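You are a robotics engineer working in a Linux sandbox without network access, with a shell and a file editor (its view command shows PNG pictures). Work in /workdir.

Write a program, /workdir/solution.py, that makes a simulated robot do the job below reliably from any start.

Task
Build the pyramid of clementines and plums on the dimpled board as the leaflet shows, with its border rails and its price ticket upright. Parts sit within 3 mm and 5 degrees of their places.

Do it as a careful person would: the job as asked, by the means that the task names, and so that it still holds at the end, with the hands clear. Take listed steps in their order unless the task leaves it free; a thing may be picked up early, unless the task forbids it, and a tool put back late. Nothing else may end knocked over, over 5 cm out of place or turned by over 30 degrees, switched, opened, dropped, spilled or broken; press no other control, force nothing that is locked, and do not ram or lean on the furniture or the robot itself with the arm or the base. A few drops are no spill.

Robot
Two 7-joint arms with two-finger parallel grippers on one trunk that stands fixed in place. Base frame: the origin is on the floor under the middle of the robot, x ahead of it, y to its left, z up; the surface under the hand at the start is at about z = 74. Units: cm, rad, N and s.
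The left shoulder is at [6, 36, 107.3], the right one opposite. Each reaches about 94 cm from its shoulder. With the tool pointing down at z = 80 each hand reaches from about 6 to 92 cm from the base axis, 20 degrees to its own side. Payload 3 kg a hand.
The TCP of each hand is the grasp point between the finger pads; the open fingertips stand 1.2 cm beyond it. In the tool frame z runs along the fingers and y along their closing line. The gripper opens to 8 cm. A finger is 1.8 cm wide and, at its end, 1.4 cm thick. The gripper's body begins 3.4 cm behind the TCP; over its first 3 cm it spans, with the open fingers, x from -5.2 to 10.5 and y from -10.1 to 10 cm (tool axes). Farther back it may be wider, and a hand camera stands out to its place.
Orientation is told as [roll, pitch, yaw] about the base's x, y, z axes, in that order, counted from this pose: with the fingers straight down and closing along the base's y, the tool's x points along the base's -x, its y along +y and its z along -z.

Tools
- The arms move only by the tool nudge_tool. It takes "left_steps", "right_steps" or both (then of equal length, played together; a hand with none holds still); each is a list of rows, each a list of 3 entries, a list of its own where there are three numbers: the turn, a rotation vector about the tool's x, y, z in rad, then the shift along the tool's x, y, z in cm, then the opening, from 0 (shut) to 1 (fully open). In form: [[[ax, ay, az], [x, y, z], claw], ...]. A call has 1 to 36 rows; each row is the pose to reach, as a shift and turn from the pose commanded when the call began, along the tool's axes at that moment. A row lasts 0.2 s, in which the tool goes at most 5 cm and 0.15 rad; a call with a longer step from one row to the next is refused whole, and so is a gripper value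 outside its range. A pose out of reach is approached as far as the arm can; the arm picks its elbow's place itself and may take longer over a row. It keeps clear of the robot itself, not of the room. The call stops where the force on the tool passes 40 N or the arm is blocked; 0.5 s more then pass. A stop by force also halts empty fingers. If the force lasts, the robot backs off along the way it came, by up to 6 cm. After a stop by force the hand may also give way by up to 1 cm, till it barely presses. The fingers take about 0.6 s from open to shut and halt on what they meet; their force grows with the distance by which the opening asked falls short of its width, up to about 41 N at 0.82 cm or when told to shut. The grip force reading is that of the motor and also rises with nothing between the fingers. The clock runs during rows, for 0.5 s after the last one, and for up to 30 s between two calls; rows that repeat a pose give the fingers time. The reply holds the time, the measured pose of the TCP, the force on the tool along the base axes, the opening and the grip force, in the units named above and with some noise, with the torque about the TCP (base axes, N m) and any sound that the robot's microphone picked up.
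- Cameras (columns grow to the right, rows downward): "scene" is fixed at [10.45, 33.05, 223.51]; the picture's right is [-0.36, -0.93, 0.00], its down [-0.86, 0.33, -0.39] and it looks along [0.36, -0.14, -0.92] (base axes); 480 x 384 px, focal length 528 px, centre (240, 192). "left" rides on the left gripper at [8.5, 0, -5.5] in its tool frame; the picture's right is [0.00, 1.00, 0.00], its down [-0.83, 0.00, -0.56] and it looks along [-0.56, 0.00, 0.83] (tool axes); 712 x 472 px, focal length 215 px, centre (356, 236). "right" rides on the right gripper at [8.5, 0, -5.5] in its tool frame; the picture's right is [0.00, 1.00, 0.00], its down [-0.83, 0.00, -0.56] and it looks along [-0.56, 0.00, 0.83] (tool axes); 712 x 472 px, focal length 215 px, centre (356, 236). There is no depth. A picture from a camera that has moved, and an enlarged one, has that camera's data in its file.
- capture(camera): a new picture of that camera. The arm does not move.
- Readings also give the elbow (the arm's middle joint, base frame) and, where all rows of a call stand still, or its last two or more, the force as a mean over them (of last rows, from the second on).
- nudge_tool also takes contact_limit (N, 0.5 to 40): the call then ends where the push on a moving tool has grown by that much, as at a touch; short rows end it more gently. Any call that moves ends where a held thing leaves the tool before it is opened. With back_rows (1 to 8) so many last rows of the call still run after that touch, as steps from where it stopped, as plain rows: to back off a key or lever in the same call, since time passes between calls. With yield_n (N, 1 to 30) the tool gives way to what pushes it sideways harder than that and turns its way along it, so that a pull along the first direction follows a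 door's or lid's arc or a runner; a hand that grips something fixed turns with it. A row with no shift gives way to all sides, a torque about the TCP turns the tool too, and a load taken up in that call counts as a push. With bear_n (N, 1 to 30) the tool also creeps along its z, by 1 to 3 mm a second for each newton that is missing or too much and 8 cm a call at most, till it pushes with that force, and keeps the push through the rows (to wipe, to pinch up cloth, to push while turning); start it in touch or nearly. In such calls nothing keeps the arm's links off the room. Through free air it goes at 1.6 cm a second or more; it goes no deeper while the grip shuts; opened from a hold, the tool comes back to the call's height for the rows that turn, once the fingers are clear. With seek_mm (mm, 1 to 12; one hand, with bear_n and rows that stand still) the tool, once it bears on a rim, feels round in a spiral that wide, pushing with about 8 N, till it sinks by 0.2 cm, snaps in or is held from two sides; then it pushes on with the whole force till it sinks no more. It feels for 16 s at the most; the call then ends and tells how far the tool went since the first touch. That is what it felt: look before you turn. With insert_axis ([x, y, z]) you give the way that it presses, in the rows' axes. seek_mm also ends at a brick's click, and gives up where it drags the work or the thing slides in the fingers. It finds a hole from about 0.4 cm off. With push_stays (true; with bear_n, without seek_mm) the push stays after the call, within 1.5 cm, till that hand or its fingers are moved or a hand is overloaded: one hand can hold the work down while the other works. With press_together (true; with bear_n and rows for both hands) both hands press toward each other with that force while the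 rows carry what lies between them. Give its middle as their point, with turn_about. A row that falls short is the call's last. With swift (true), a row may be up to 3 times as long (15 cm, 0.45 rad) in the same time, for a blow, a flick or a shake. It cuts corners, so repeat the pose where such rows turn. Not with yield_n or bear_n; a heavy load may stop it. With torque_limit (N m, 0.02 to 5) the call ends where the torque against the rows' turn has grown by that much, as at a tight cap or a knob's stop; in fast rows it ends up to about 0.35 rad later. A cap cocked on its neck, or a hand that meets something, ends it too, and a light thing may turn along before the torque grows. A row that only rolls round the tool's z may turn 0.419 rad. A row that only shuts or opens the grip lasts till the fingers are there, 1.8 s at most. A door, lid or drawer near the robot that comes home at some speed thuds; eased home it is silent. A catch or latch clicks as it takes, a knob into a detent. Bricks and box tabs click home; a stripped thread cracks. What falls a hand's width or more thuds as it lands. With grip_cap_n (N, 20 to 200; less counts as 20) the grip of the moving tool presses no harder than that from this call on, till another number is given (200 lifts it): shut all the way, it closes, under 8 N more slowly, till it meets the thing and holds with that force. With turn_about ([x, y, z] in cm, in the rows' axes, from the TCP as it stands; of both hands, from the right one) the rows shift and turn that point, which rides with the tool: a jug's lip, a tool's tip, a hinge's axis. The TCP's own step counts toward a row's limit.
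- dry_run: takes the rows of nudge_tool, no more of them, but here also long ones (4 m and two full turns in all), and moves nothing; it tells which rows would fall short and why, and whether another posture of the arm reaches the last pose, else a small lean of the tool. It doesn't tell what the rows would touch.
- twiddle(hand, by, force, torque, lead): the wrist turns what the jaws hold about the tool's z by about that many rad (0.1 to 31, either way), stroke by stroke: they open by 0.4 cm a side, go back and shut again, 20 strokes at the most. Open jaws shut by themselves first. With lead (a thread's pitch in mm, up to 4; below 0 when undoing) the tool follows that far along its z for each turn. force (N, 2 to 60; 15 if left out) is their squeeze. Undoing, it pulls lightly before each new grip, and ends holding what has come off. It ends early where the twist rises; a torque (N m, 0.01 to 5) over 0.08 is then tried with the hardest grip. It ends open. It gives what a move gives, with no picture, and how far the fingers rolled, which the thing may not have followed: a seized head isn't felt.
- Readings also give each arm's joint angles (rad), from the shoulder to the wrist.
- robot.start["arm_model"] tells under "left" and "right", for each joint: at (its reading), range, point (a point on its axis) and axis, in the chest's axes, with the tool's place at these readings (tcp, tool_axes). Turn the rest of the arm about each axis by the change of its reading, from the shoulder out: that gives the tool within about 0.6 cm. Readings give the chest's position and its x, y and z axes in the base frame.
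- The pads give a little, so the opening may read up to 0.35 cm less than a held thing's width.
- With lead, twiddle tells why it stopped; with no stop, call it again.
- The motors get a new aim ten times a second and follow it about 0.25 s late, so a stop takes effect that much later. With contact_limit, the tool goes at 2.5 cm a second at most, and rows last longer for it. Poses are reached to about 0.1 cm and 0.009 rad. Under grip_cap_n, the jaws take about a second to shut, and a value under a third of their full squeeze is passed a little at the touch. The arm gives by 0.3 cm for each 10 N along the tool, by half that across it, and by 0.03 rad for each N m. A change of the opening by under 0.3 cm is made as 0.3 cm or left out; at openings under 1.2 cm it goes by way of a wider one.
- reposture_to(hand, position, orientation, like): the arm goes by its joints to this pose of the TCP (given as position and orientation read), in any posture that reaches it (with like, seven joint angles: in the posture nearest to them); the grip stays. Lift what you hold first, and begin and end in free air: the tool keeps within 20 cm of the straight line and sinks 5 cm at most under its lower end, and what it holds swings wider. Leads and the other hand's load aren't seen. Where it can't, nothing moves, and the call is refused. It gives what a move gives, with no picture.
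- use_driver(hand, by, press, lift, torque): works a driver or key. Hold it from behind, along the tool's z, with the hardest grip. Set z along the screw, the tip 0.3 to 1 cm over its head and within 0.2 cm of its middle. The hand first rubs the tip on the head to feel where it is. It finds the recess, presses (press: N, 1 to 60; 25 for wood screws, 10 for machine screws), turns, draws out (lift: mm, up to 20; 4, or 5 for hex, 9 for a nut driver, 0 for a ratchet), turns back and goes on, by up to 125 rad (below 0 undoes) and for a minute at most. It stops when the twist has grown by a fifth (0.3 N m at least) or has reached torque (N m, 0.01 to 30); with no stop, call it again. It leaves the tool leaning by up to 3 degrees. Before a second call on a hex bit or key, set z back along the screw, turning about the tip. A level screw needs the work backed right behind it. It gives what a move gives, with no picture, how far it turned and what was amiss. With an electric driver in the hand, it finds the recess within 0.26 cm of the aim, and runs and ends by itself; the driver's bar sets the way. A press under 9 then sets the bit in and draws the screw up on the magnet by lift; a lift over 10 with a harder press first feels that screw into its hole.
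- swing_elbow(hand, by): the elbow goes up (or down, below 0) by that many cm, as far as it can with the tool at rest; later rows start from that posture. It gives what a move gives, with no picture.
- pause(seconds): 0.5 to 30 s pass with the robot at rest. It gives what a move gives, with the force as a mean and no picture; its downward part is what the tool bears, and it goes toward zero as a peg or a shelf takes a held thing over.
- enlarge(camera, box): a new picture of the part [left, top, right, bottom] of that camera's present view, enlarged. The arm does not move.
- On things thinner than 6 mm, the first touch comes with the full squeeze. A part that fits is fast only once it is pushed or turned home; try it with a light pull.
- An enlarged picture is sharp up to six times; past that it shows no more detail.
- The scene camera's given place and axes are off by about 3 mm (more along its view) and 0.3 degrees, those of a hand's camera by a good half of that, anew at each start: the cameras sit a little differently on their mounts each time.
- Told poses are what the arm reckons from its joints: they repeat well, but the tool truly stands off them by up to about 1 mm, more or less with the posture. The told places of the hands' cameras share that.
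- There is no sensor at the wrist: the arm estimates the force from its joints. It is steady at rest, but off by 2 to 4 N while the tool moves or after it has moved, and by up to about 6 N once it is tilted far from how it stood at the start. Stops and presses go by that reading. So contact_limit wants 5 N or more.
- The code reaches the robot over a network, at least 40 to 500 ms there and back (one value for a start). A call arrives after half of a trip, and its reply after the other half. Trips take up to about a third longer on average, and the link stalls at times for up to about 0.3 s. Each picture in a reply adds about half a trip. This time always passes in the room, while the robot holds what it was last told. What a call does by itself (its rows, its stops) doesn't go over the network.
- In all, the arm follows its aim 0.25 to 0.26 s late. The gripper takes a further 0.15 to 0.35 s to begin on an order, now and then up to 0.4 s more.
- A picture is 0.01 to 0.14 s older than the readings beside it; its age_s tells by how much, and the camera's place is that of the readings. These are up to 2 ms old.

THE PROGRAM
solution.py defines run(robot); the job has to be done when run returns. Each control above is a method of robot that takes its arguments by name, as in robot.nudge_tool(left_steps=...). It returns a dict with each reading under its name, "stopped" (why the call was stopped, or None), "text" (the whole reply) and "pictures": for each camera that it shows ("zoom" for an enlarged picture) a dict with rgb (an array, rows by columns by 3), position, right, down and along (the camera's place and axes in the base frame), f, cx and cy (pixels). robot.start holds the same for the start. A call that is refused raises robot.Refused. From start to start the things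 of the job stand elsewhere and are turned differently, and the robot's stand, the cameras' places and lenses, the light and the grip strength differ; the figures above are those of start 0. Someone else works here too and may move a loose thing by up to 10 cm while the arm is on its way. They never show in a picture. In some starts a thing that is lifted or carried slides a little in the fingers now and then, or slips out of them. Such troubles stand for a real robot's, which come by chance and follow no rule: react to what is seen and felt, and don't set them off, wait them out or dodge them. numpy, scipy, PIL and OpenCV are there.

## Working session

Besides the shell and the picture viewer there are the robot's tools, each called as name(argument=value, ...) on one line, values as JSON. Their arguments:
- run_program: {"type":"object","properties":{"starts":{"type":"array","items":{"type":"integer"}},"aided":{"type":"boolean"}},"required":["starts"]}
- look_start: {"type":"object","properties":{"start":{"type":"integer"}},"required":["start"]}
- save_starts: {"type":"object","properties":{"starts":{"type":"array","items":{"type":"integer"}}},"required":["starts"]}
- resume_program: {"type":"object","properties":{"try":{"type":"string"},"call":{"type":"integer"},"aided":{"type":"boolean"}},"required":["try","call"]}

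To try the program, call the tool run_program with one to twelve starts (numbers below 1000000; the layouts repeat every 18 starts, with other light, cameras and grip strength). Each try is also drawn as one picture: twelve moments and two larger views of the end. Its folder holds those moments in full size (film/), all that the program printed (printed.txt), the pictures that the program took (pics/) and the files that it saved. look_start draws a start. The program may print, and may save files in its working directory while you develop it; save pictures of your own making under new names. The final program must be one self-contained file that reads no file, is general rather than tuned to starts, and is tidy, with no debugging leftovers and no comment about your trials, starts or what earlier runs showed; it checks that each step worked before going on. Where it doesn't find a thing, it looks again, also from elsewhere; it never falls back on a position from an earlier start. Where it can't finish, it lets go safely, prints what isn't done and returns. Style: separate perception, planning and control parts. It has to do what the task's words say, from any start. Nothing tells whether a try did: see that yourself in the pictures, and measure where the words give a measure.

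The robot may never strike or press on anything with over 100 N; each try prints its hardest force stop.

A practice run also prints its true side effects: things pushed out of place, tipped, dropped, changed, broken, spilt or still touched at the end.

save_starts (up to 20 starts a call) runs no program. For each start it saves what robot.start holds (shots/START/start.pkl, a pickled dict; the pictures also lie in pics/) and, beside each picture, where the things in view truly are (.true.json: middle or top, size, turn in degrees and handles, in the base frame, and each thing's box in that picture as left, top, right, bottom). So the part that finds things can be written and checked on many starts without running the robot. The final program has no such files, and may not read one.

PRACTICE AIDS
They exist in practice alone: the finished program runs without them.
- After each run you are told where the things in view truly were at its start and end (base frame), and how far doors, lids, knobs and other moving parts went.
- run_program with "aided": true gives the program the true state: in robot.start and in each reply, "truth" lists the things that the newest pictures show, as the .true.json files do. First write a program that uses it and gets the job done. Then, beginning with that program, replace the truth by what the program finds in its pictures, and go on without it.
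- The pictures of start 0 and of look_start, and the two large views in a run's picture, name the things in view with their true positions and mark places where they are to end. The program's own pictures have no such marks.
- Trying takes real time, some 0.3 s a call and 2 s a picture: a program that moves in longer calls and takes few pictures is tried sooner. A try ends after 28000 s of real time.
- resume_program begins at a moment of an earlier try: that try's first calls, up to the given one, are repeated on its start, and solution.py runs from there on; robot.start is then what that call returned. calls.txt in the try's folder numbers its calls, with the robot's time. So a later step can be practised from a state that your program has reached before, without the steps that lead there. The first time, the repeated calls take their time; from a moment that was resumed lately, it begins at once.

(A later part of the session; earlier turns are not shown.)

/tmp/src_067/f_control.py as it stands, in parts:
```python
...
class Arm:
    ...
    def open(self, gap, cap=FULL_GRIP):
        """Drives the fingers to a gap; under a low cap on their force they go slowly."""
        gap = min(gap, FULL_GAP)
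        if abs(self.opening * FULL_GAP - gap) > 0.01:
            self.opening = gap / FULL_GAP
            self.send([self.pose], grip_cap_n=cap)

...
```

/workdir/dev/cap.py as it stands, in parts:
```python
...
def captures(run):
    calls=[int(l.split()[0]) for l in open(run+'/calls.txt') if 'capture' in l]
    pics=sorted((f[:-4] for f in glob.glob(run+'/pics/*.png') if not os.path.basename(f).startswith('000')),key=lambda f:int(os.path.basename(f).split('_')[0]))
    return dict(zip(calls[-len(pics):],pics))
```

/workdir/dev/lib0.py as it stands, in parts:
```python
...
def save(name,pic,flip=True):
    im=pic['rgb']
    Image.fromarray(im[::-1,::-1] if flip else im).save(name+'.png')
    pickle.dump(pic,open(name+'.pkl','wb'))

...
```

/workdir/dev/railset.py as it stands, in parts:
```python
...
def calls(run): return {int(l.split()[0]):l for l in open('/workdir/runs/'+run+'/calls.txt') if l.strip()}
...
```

```bash
cd /workdir && sed -n 1700,1800p solution.py; grep -n "\.rest(\|\.wait(\|\.settle(" solution.py; ls runs/078_start31337 runs/078_start31337/pics | tail -30
```

```text
    def read(self, reply):
        axes = Rotation.from_euler("xyz", reply[self.name + "_orientation"]).as_matrix() @ FINGERS_DOWN
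        self.pose, self.gap = Pose(reply[self.name + "_position"], axes), reply[self.name + "_finger_gap"]
        self.squeeze, self.joints = reply[self.name + "_finger_force"], np.array(reply[self.name + "_joint angles"])

    @property
    def stance(self):
        return stance_of(self.side, self.pose)

    def near(self, stance, distance=0.5, angle=0.05):
        off = self.stance - stance
        return norm(off[:3]) < distance and norm(off[3:]) < angle

    def send(self, poses, **options):
        """Plays rows to these poses and tells whether they ran to their end."""
        steps = [self.pose.inv() @ pose for pose in poses]
        rows = [[rotation_vector(step.R).tolist(), step.p.tolist(), self.opening] for step in steps]
        reply = self.robot.nudge_tool(**{self.name + "_steps": rows}, **options)
        self.read(reply)
        if reply["stopped"]:
            self.wait(1.5)
        return not reply["stopped"]

    def wait(self, seconds):
        self.read(self.robot.pause(seconds=seconds))

    def unwind(self):
        """In the course of its moves the arm may swing its elbow round, which costs it reach.  In free air, this gives
        it a posture like its first one again."""
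        if np.abs(self.joints - self.first_joints)[[2, 4]].max() > MOST_WINDING:
            orientation = Rotation.from_matrix(self.pose.R @ FINGERS_DOWN).as_euler("xyz")
            with contextlib.suppress(self.robot.Refused):
                self.read(self.robot.reposture_to(hand=self.name, position=self.pose.p.tolist(),
                                                  orientation=orientation.tolist(), like=self.first_joints.tolist()))

    def move(self, stances, **options):
        """Goes through the stances in straight lines, slowing down at each, and tells whether it got there."""
        rows, here = [], self.stance
        for stance in stances:
            count = len(between(here, stance, TRAVEL_SPEED * ROW_TIME, 0.085)) + 1
            shares = np.arange(1, count + 1) / count
            rows += list(here + np.outer(shares ** 2 * (3 - 2 * shares), stance - here))
            here = stance
        for part in np.array_split(np.array(rows), -(-len(rows) // ROWS_PER_CALL)):
            if not self.send([stance_pose(row) for row in part], **options) or not self.near(part[-1], 1.5, 0.1):
                return False
        return True

    def creep(self, stance, limit=TOUCH_FORCE, speed=CREEP_SPEED):
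        """Goes to a stance close by, ever more slowly, and stops at a touch.  Returns by how much it fell short."""
        here = self.stance
        count = len(between(here, stance, speed * ROW_TIME / 1.5, 0.025))
        rows = here + np.outer(np.sin(np.arange(1, count + 1) / count * np.pi / 2), stance - here)
        for part in np.array_split(rows, -(-count // ROWS_PER_CALL)):
            if not self.send([stance_pose(row) for row in part], contact_limit=limit):
                break
        return norm(self.pose.p - stance[:3])

    def wipe(self, change):
        """Slowly changes the stance by so much, while the fingertips bear on what they touch."""
        count = len(between(0 * change, change, CREEP_SPEED * ROW_TIME / 1.5, 0.04))
        rows = self.stance + np.outer(np.clip(np.arange(-2, count + 1) / count, 0, 1), change)
        self.send([stance_pose(row) for row in rows], bear_n=0.75 * TOUCH_FORCE)

    def open(self, gap, cap=FULL_GRIP):
        """Drives the fingers to a gap; under a low cap on their force they go slowly."""
        gap = min(gap, FULL_GAP)
        if abs(self.opening * FULL_GAP - gap) > 0.01:
            self.opening = gap / FULL_GAP
            self.send([self.pose], grip_cap_n=cap)

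    def shut(self, thing):
        """Grips a part, and tells whether it is there.  In the shut jaws fruit would bruise and a ticket held by its
        edges might buckle, so these are only pinched."""
        if thing.kind in FRUITS:
            self.open(thing.width - FRUIT_PINCH, GENTLE_GRIP)
        else:
            self.open(thing.width - EDGE_PINCH if thing.flat else 0.0)
        if not self.holds(thing):
            self.wait(1.0)
        return self.holds(thing)

    def holds(self, thing):
        return 0.4 * thing.width < self.gap < thing.width + 0.35 and self.squeeze > LEAST_SQUEEZE

    def look(self):
        if self.load:
            self.load.pose = self.pose @ self.load.hold
        picture = self.robot.capture(camera=self.name)["pictures"][self.name]
        return View(picture, self.camera, self.pose, self.gap)


# ======================================================================================================
# The task
# ======================================================================================================

MOST_SETBACKS, MOST_ROUNDS = 8, 70
AIMS = [(0, 0), (0, -0.08), (0, 0.08), (0.12, 0), (-0.12, 0), (0.1, -0.15), (-0.1, 0.15), (-0.1, -0.15), (0.1, 0.15)]


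class Unable(Exception):
1720:            self.wait(1.5)
1779:            self.wait(1.0)
2052:            arm.wait(2.0)
343_right.json
343_right.png
348_right.json
348_right.png
352_right.json
352_right.png
361_right.json
361_right.png
366_right.json
366_right.png
370_left.json
370_left.png
376_left.json
376_left.png
382_left.json
382_left.png
386_left.json
386_left.png
393_left.json
393_left.png
399_left.json
399_left.png
404_left.json
404_left.png
411_left.json
411_left.png
415_left.json
415_left.png
419_right.json
419_right.png
```

```bash
cd /workdir && sed -n 1935,2200p solution.py
```

```text
        for thing in sorted(things, key=lambda thing: norm(thing.pose.p - target.p)):
            for rank, arm in enumerate(sorted(self.arms, key=lambda arm: -arm.side * (thing.pose.p[1] + target.p[1] / 2))):
                move = plan_take(self.scene.space(thing), arm.side, thing, target, self.bias(arm))
                if move:
                    options.append((move.cost + rank, thing, arm, move))
                    if move.cost < 3.5:
                        break
            if options and options[-1][0] < 1.5:
                break
        return min(options, key=lambda option: option[0])[1:] if options else None

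    def enter(self, arm, move):
        """Brings the open hand to the gate of a move."""
        if not arm.near(move.gate, 2.5, 0.4) and not self.travel(arm, move.way[0]):
            return False
        arm.open(move.gap)
        if len(move.way) > 1:
            return arm.creep(move.gate, 1.5 * TOUCH_FORCE) < 0.5
        return arm.near(move.gate, 0.2, 0.02) or arm.move([move.gate])

    def leave(self, arm, move):
        for stance in move.way[::-1]:
            if not (arm.creep(stance, 2 * TOUCH_FORCE) < 1.0 if len(move.way) > 1 else arm.move([stance])):
                return

    def grip(self, arm, thing, move):
        """Goes from the gate down to a part and shuts the fingers on it; if that fails, opens them and goes back.
        Where a fingertip comes down on a tray beside a rail, the rail is taken just above that."""
        deeper = SKIM * thing.flat
        short = arm.creep(drawn_back(move.stance, -deeper)) - deeper
        if thing.kind in RAILS and short > 0.2 and arm.pose.p[2] - FINGER_TIP < TABLE_Z + TRAY_TOP + 0.2:
            arm.move([np.array([*move.stance[:2], TABLE_Z + TRAY_TOP + FINGER_TIP + 0.1, *move.stance[3:]])])
            short, move.hold = 0, arm.pose.inv() @ stance_pose(move.stance) @ move.hold
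        if short < 0.35 and arm.shut(thing):
            return True
        self.failed.append(move.stance)
        if arm.gap < 0.4 * thing.width:
            self.scene.felt_nothing(thing)
        arm.open(move.gap)
        self.leave(arm, move)
        return False

    def finds(self, arm, thing):
        """Brings the thing's pose up to date from the hand's view, and tells whether it is still about there."""
        if thing.place:
            return self.scene.track_board(arm.look())
        self.scene.track_loose(arm.look(), thing, max(0.7 - 0.1 * self.setbacks, 0.4))
        return thing in self.scene.things

    def seize(self, arm, thing, move, replan):
        """Looks at the thing from close by, in case it is not quite where it was, and grips it.  replan gives a new
        move from the last one.  Returns the move that has gripped it."""
        for _ in range(3):
            if not self.enter(arm, move):
                self.failed.append(move.stance)
                return None
            last, move = move, self.finds(arm, thing) and replan(move)
            if move and arm.near(move.gate, 1.2, 0.15):
                return move if self.enter(arm, move) and self.grip(arm, thing, move) else None
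            if len(last.way) > 1:
                self.leave(arm, last)
            if not move:
                break
        return None

    def take(self, arm, thing, target, move):
        """Lifts a part that is to go to the target."""
        scene = self.scene
        move = self.seize(arm, thing, move,
                          lambda last: plan_take(scene.space(thing), arm.side, thing, target, self.bias(arm), last))
        if not move:
            return False
        if thing.kind in RAILS and not scene.on_board(thing):
            self.vacated.append(thing.pose)
        arm.load, thing.hold = thing, move.hold.shifted(-Y * move.hold.p[1])
        if (arm.pose @ thing.hold).R[:, 0] @ thing.pose.R[:, 0] < 0:
            thing.roll = -thing.roll % 4
        if thing.kind in FRUITS and norm(move.stance[4:]) > 0.1:
            arm.move([moved(arm.stance, 0.6 * Z)])
        self.leave(arm, move)
        return self.still_holds(arm)

    def stand_up(self, giver):
        """A rail or the ticket that has rolled over changes hands until it is held from above.
        Returns the hand that has it last."""
        plank = giver.load
        while plank.roll:
            self.scene.track_held(plank, giver.look())
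            taker = self.arms[int(giver.side > 0)]
            stance, move, roll = plan_hand_over(giver.side, plank)
            arrived = self.travel(giver, stance)
            if not (self.still_holds(giver) and arrived and self.go(taker, move.way[0])):
                break
            taker.open(move.gap)
            if not (taker.move([move.gate]) and self.grip(taker, Thing(plank.kind, plank.pose, roll), move)):
                taker.move([move.way[0]])
                self.still_holds(giver)
                break
            giver.open(plank.width + 2.0)
            giver.move([drawn_back(stance, 20)])
            giver.load, taker.load, plank.hold, plank.roll, giver = None, plank, move.hold, roll, taker
        return giver

    def drag(self, arm, move, end):
        """Draws what the fingers have gripped over the table, lets go and rises.  Returns the hand's motion."""
        start = arm.pose
        arm.creep(end, 2.5 * TOUCH_FORCE)
        motion = arm.pose @ start.inv()
        arm.open(min(move.gap, arm.gap + 2.0))
        arm.move([moved(arm.stance, Z * APPROACH)])
        return motion

    def still_holds(self, arm):
        if arm.load and not arm.holds(arm.load):
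            arm.load.pose = arm.pose @ arm.load.hold
            self.scene.forget(arm.load)
            arm.load = None
            arm.wait(2.0)
        return bool(arm.load)

    # ---- putting a part down -------------------------------------------------------------------------

    def line_up(self, arm, goal):
        """Holds the part right above a pose on the board, as the camera sees both.  Returns the move that puts it there."""
        scene, thing, seen = self.scene, arm.load, False
        for looks in range(7):
            bias, slack = preference(arm.stance, weight=4 if seen else 1), 4 if thing.kind in FRUITS else max(looks - 1, 1)
            move = plan_put(scene.space(), arm.side, thing, thing.hold, scene.board.pose @ goal, bias)
            if not move or seen and arm.near(move.gate, 0.25 * slack, 0.01 * slack):
                return move
            arrived = arm.move([move.gate]) if arm.near(move.gate, 1.0, 0.1) else self.travel(arm, move.gate)
            if not self.still_holds(arm):
                return None
            if arrived:
                view = arm.look()
                seen = scene.track_held(thing, view) or thing.kind in FRUITS
                if not scene.track_board(view):
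                    seen = False
                    self.search_board()
                    if not arm.load:
                        return None
        return None

    def lower(self, arm, move, place):
        """Lowers the part from the gate, and tells whether it has gone into its place."""
        thing = arm.load
        arm.move([moved(move.gate, -0.3 * Z)])
        short = arm.creep(move.stance, speed=CREEP_SPEED / (1 if thing.kind in FRUITS else 2))
        if not self.still_holds(arm) or short > 0.4:
            return False
        if thing.kind in FRUITS:
            return True
        view = arm.look()
        if not (self.scene.track_held(thing, view) and self.scene.track_board(view)):
            return False
        distance, angle = place.miss(self.scene.board, thing.pose)
        return distance < 0.6 and angle < np.radians(3)

    def let_go(self, arm, gap):
        arm.load.pose, arm.load.hold, arm.load = arm.pose @ arm.load.hold, None, None
        arm.open(gap)

    def steady(self, arm, ticket):
        """The ticket may tip over within the play of its slot.  Almost shut about its top, the fingers bring it upright
        and keep it so while they rise.  Returns the view from above it."""
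        stance, gap = arm.stance, arm.gap
        for _ in range(3):
            arm.creep(stance)
            arm.open(2 * ticket.width)
            arm.creep(drawn_back(stance, 2.2))
            arm.open(gap)
            arm.move([drawn_back(stance, APPROACH)])
            view = arm.look()
            self.scene.track_board(view)
            seen = self.scene.seen_at(ticket.place, [view], ticket)[0]
            if seen.pose.tilt < np.radians(3):
                break
        return view

    def put(self, arm, place):
        """Puts the held part in its place, and looks whether it stays there.  It may still be held if that fails."""
        scene, thing, first_hold = self.scene, arm.load, arm.load.hold
        for aside in AIMS[:2] if thing.kind in FRUITS else AIMS:
            move = self.line_up(arm, place.pose @ Pose((*aside, 0)))
            if not move or any(aside) and (first_hold.inv() @ thing.hold).tilt > 0.3:
                return False
            if self.lower(arm, move, place):
                break
            if not arm.load:
                return False
            arm.move([moved(arm.stance, Z * (move.gate[2] - arm.pose.p[2]))])
            if not self.still_holds(arm):
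                return False
        else:
            return False
        self.let_go(arm, move.gap)
        scene.seat(thing, place)
        if thing.kind == "ticket":
            view = self.steady(arm, thing)
        else:
            arm.move([drawn_back(arm.stance, APPROACH)])
            view = arm.look()
            scene.track_board(view)
        if not scene.sits(place, [view], thing):
            scene.forget(thing)
        return thing in scene.things

    def set_down(self, arm, poses):
        """Puts the held part down at the first of the poses that can be reached; failing that, right below the hand."""
        thing = arm.load
        for pose in poses:
            move = plan_put(self.scene.space(), arm.side, thing, thing.hold, pose, preference(arm.stance))
            if move and self.travel(arm, move.gate):
                goal = move.stance
                break
            if not self.still_holds(arm):
                return
        else:
            goal = moved(arm.stance, Z * (TABLE_Z + FINGER_TIP - arm.pose.p[2]))
        arm.creep(goal)
        if self.still_holds(arm):
            self.let_go(arm, thing.width + 1.0)
            arm.move([drawn_back(arm.stance, APPROACH)])

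    def free_spots(self, thing):
        """Poses for a part at the spots that rails were taken from and that are still free, the roomiest first."""
        def room(spot):
            return min(Thing(thing.kind, spot, thing.roll).gap_to(other) for other in self.scene.things if other is not thing)

        spots = [Pose(spot.p + Z * FRUIT_R * (thing.kind in FRUITS), spot.R) for spot in self.vacated]
        return sorted((spot for spot in spots if room(spot) > 0.7), key=room, reverse=True)

    # ---- building ------------------------------------------------------------------------------------

    def make_room(self):
        """The hand is too wide to work close to the leaflet, so the board is drawn a little away from it by its
        nearest rail.  A part that it would hem in is moved first.  Tells whether anything had to be done."""
        scene = self.scene
        pull = plan_pull(scene.table, scene.leaflet, scene.board, scene.empty(PLACES), LONGEST_PULL - self.pulled)
        handles = [rail for rail in scene.placed() if rail.kind in RAILS and (rail.pose.p - scene.board.pose.p) @ unit(pull) > 7]
        if not handles:
            return False
        after = Thing("board", scene.board.pose.shifted(pull))

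        def hemmed_in(thing):
            return thing.gap_to(after) < min(0.6 if thing.kind in FRUITS else 2.2, thing.gap_to(scene.board) - 0.3)

        for thing in filter(hemmed_in, scene.loose()):
            spots = [spot for spot in self.free_spots(thing) if not hemmed_in(Thing(thing.kind, spot, thing.roll))]
            if spots:
                choice = self.choose([thing], spots[0])
                if choice and self.take(choice[1], thing, spots[0], choice[2]):
                    self.set_down(choice[1], spots)
                return True
        self.draw_board(handles[0], pull)
        return True

    def draw_board(self, rail, pull):
        scene = self.scene
        choice = self.choose([rail], rail.pose)
        if not choice:
            return
        _, arm, move = choice
        move = self.seize(arm, rail, move, lambda _: plan_take(scene.space(rail), arm.side, rail, rail.pose, self.bias(arm)))
        if move:
            shift = (self.drag(arm, move, moved(arm.stance, pull)).out(rail.pose.p) - rail.pose.p) * [1, 1, 0]
```

```bash
cd /workdir && for d in runs/075_* runs/078_*; do python3 - "$d" <<'E'
import sys
d=sys.argv[1]; L=[l.split() for l in open(d+'/calls.txt') if l.strip() and l.split()[0].isdigit()]
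o=[(L[i][0],round(float(L[i][1])-float(L[i-1][1]),1)) for i in range(1,len(L)) if L[i][-1]=='pause']
if o: print(d,o)
E
done; ls runs/078_start5118; cat dev/cap.py
python3 - <<'E'
import sys; sys.path.insert(0,'/workdir/dev')
from cap import captures
from PIL import Image, ImageDraw
rows=[]
for run,ns in [('078_start5118',[77,93,124,134]),('078_start31337',[349]),]:
    C=captures('/workdir/runs/'+run); k=sorted(C)
    for n in ns:
        b=[x for x in k if x<n][-1:]; a=[x for x in k if x>n][:2]
        rows.append([(run,x,C[x]) for x in b+a])
print(rows[0])
E
```

```text
runs/075_start400 [('82', 2.1)]
runs/075_start401 [('73', 2.3), ('74', 2.9)]
runs/075_start402 [('70', 2.1), ('111', 2.1)]
runs/075_start408 [('53', 2.1)]
runs/075_start410 [('31', 2.3), ('32', 2.8), ('43', 2.3), ('44', 2.8), ('93', 2.3), ('103', 2.3)]
runs/078_start31337 [('349', 2.1), ('355', 2.1)]
runs/078_start5118 [('77', 2.3), ('78', 2.8), ('93', 2.4), ('124', 2.3), ('134', 2.3)]
calls.txt
film
film.png
pics
printed.txt
solution.py
import glob,os
def captures(run):
    calls=[int(l.split()[0]) for l in open(run+'/calls.txt') if 'capture' in l]
    pics=sorted((f[:-4] for f in glob.glob(run+'/pics/*.png') if not os.path.basename(f).startswith('000')),key=lambda f:int(os.path.basename(f).split('_')[0]))
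    return dict(zip(calls[-len(pics):],pics))
[('078_start5118', 72, '/workdir/runs/078_start5118/pics/093_right'), ('078_start5118', 81, '/workdir/runs/078_start5118/pics/104_right'), ('078_start5118', 83, '/workdir/runs/078_start5118/pics/107_right')]
```

```bash
cd /workdir && python3 - <<'E'
import sys; sys.path.insert(0,'/workdir/dev')
from cap import captures
from PIL import Image, ImageDraw
rows=[]
for run,n in [('075_start401',74),('075_start410',32),('075_start410',44),('078_start5118',78),('078_start31337',349)]:
    C=captures('/workdir/runs/'+run); k=sorted(C)
    rows.append([(run,x,C[x]) for x in [x for x in k if x<n][-1:]+[x for x in k if x>n][:3]])
W,H=445,295
S=Image.new('RGB',(4*W,len(rows)*H))
for j,r in enumerate(rows):
    for i,(run,x,f) in enumerate(r):
        im=Image.open(f+'.png').convert('RGB').resize((W,H)); ImageDraw.Draw(im).text((3,3),'%s call %d'%(run,x),fill='yellow'); S.paste(im,(i*W,j*H))
S.save('/tmp/slips.png')
E
```

```text
(no output)
```

View /tmp/slips.png

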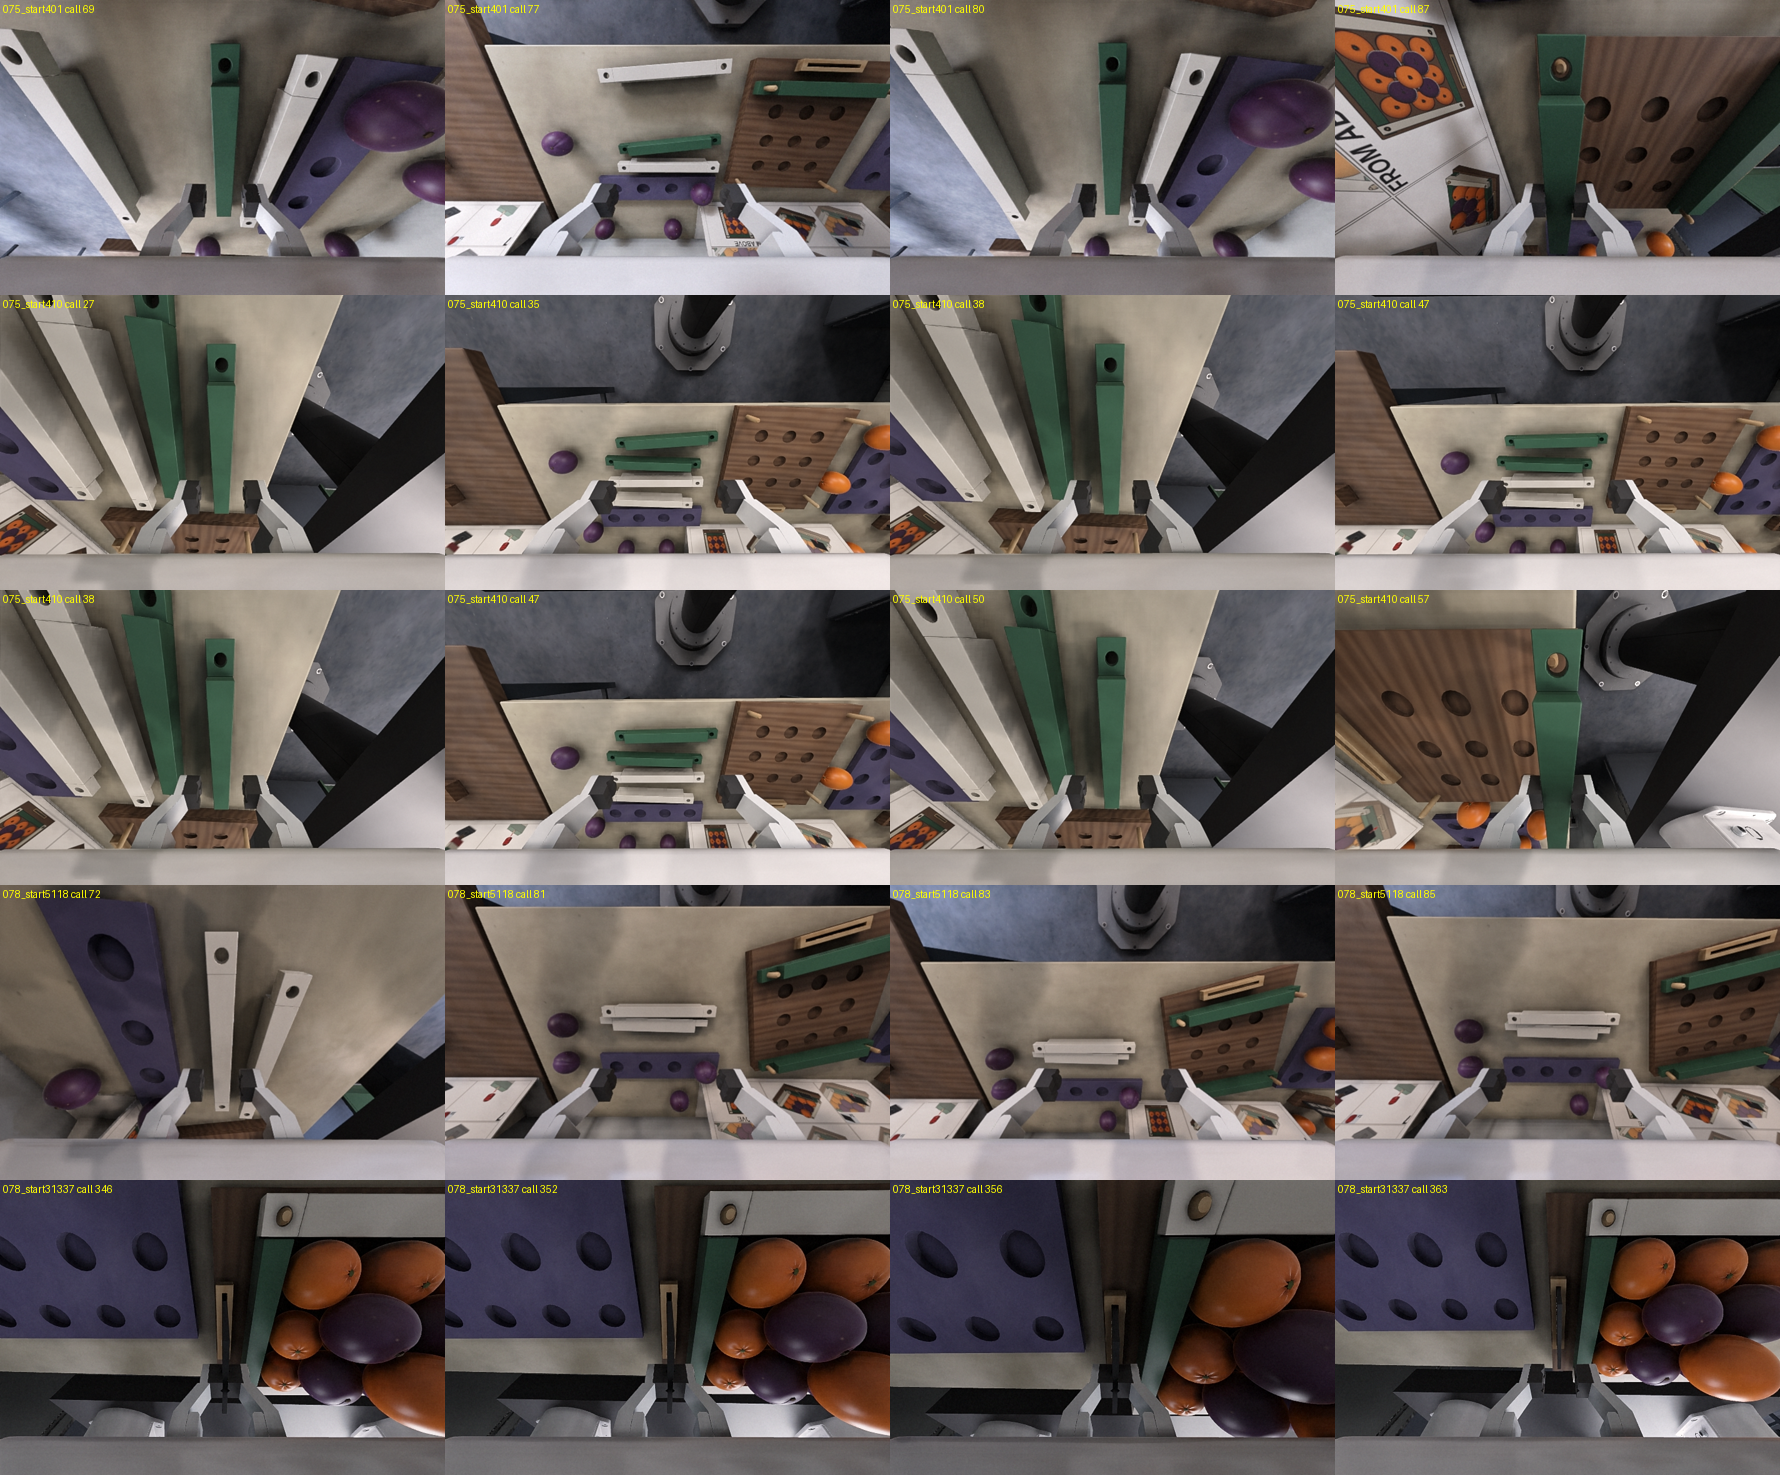

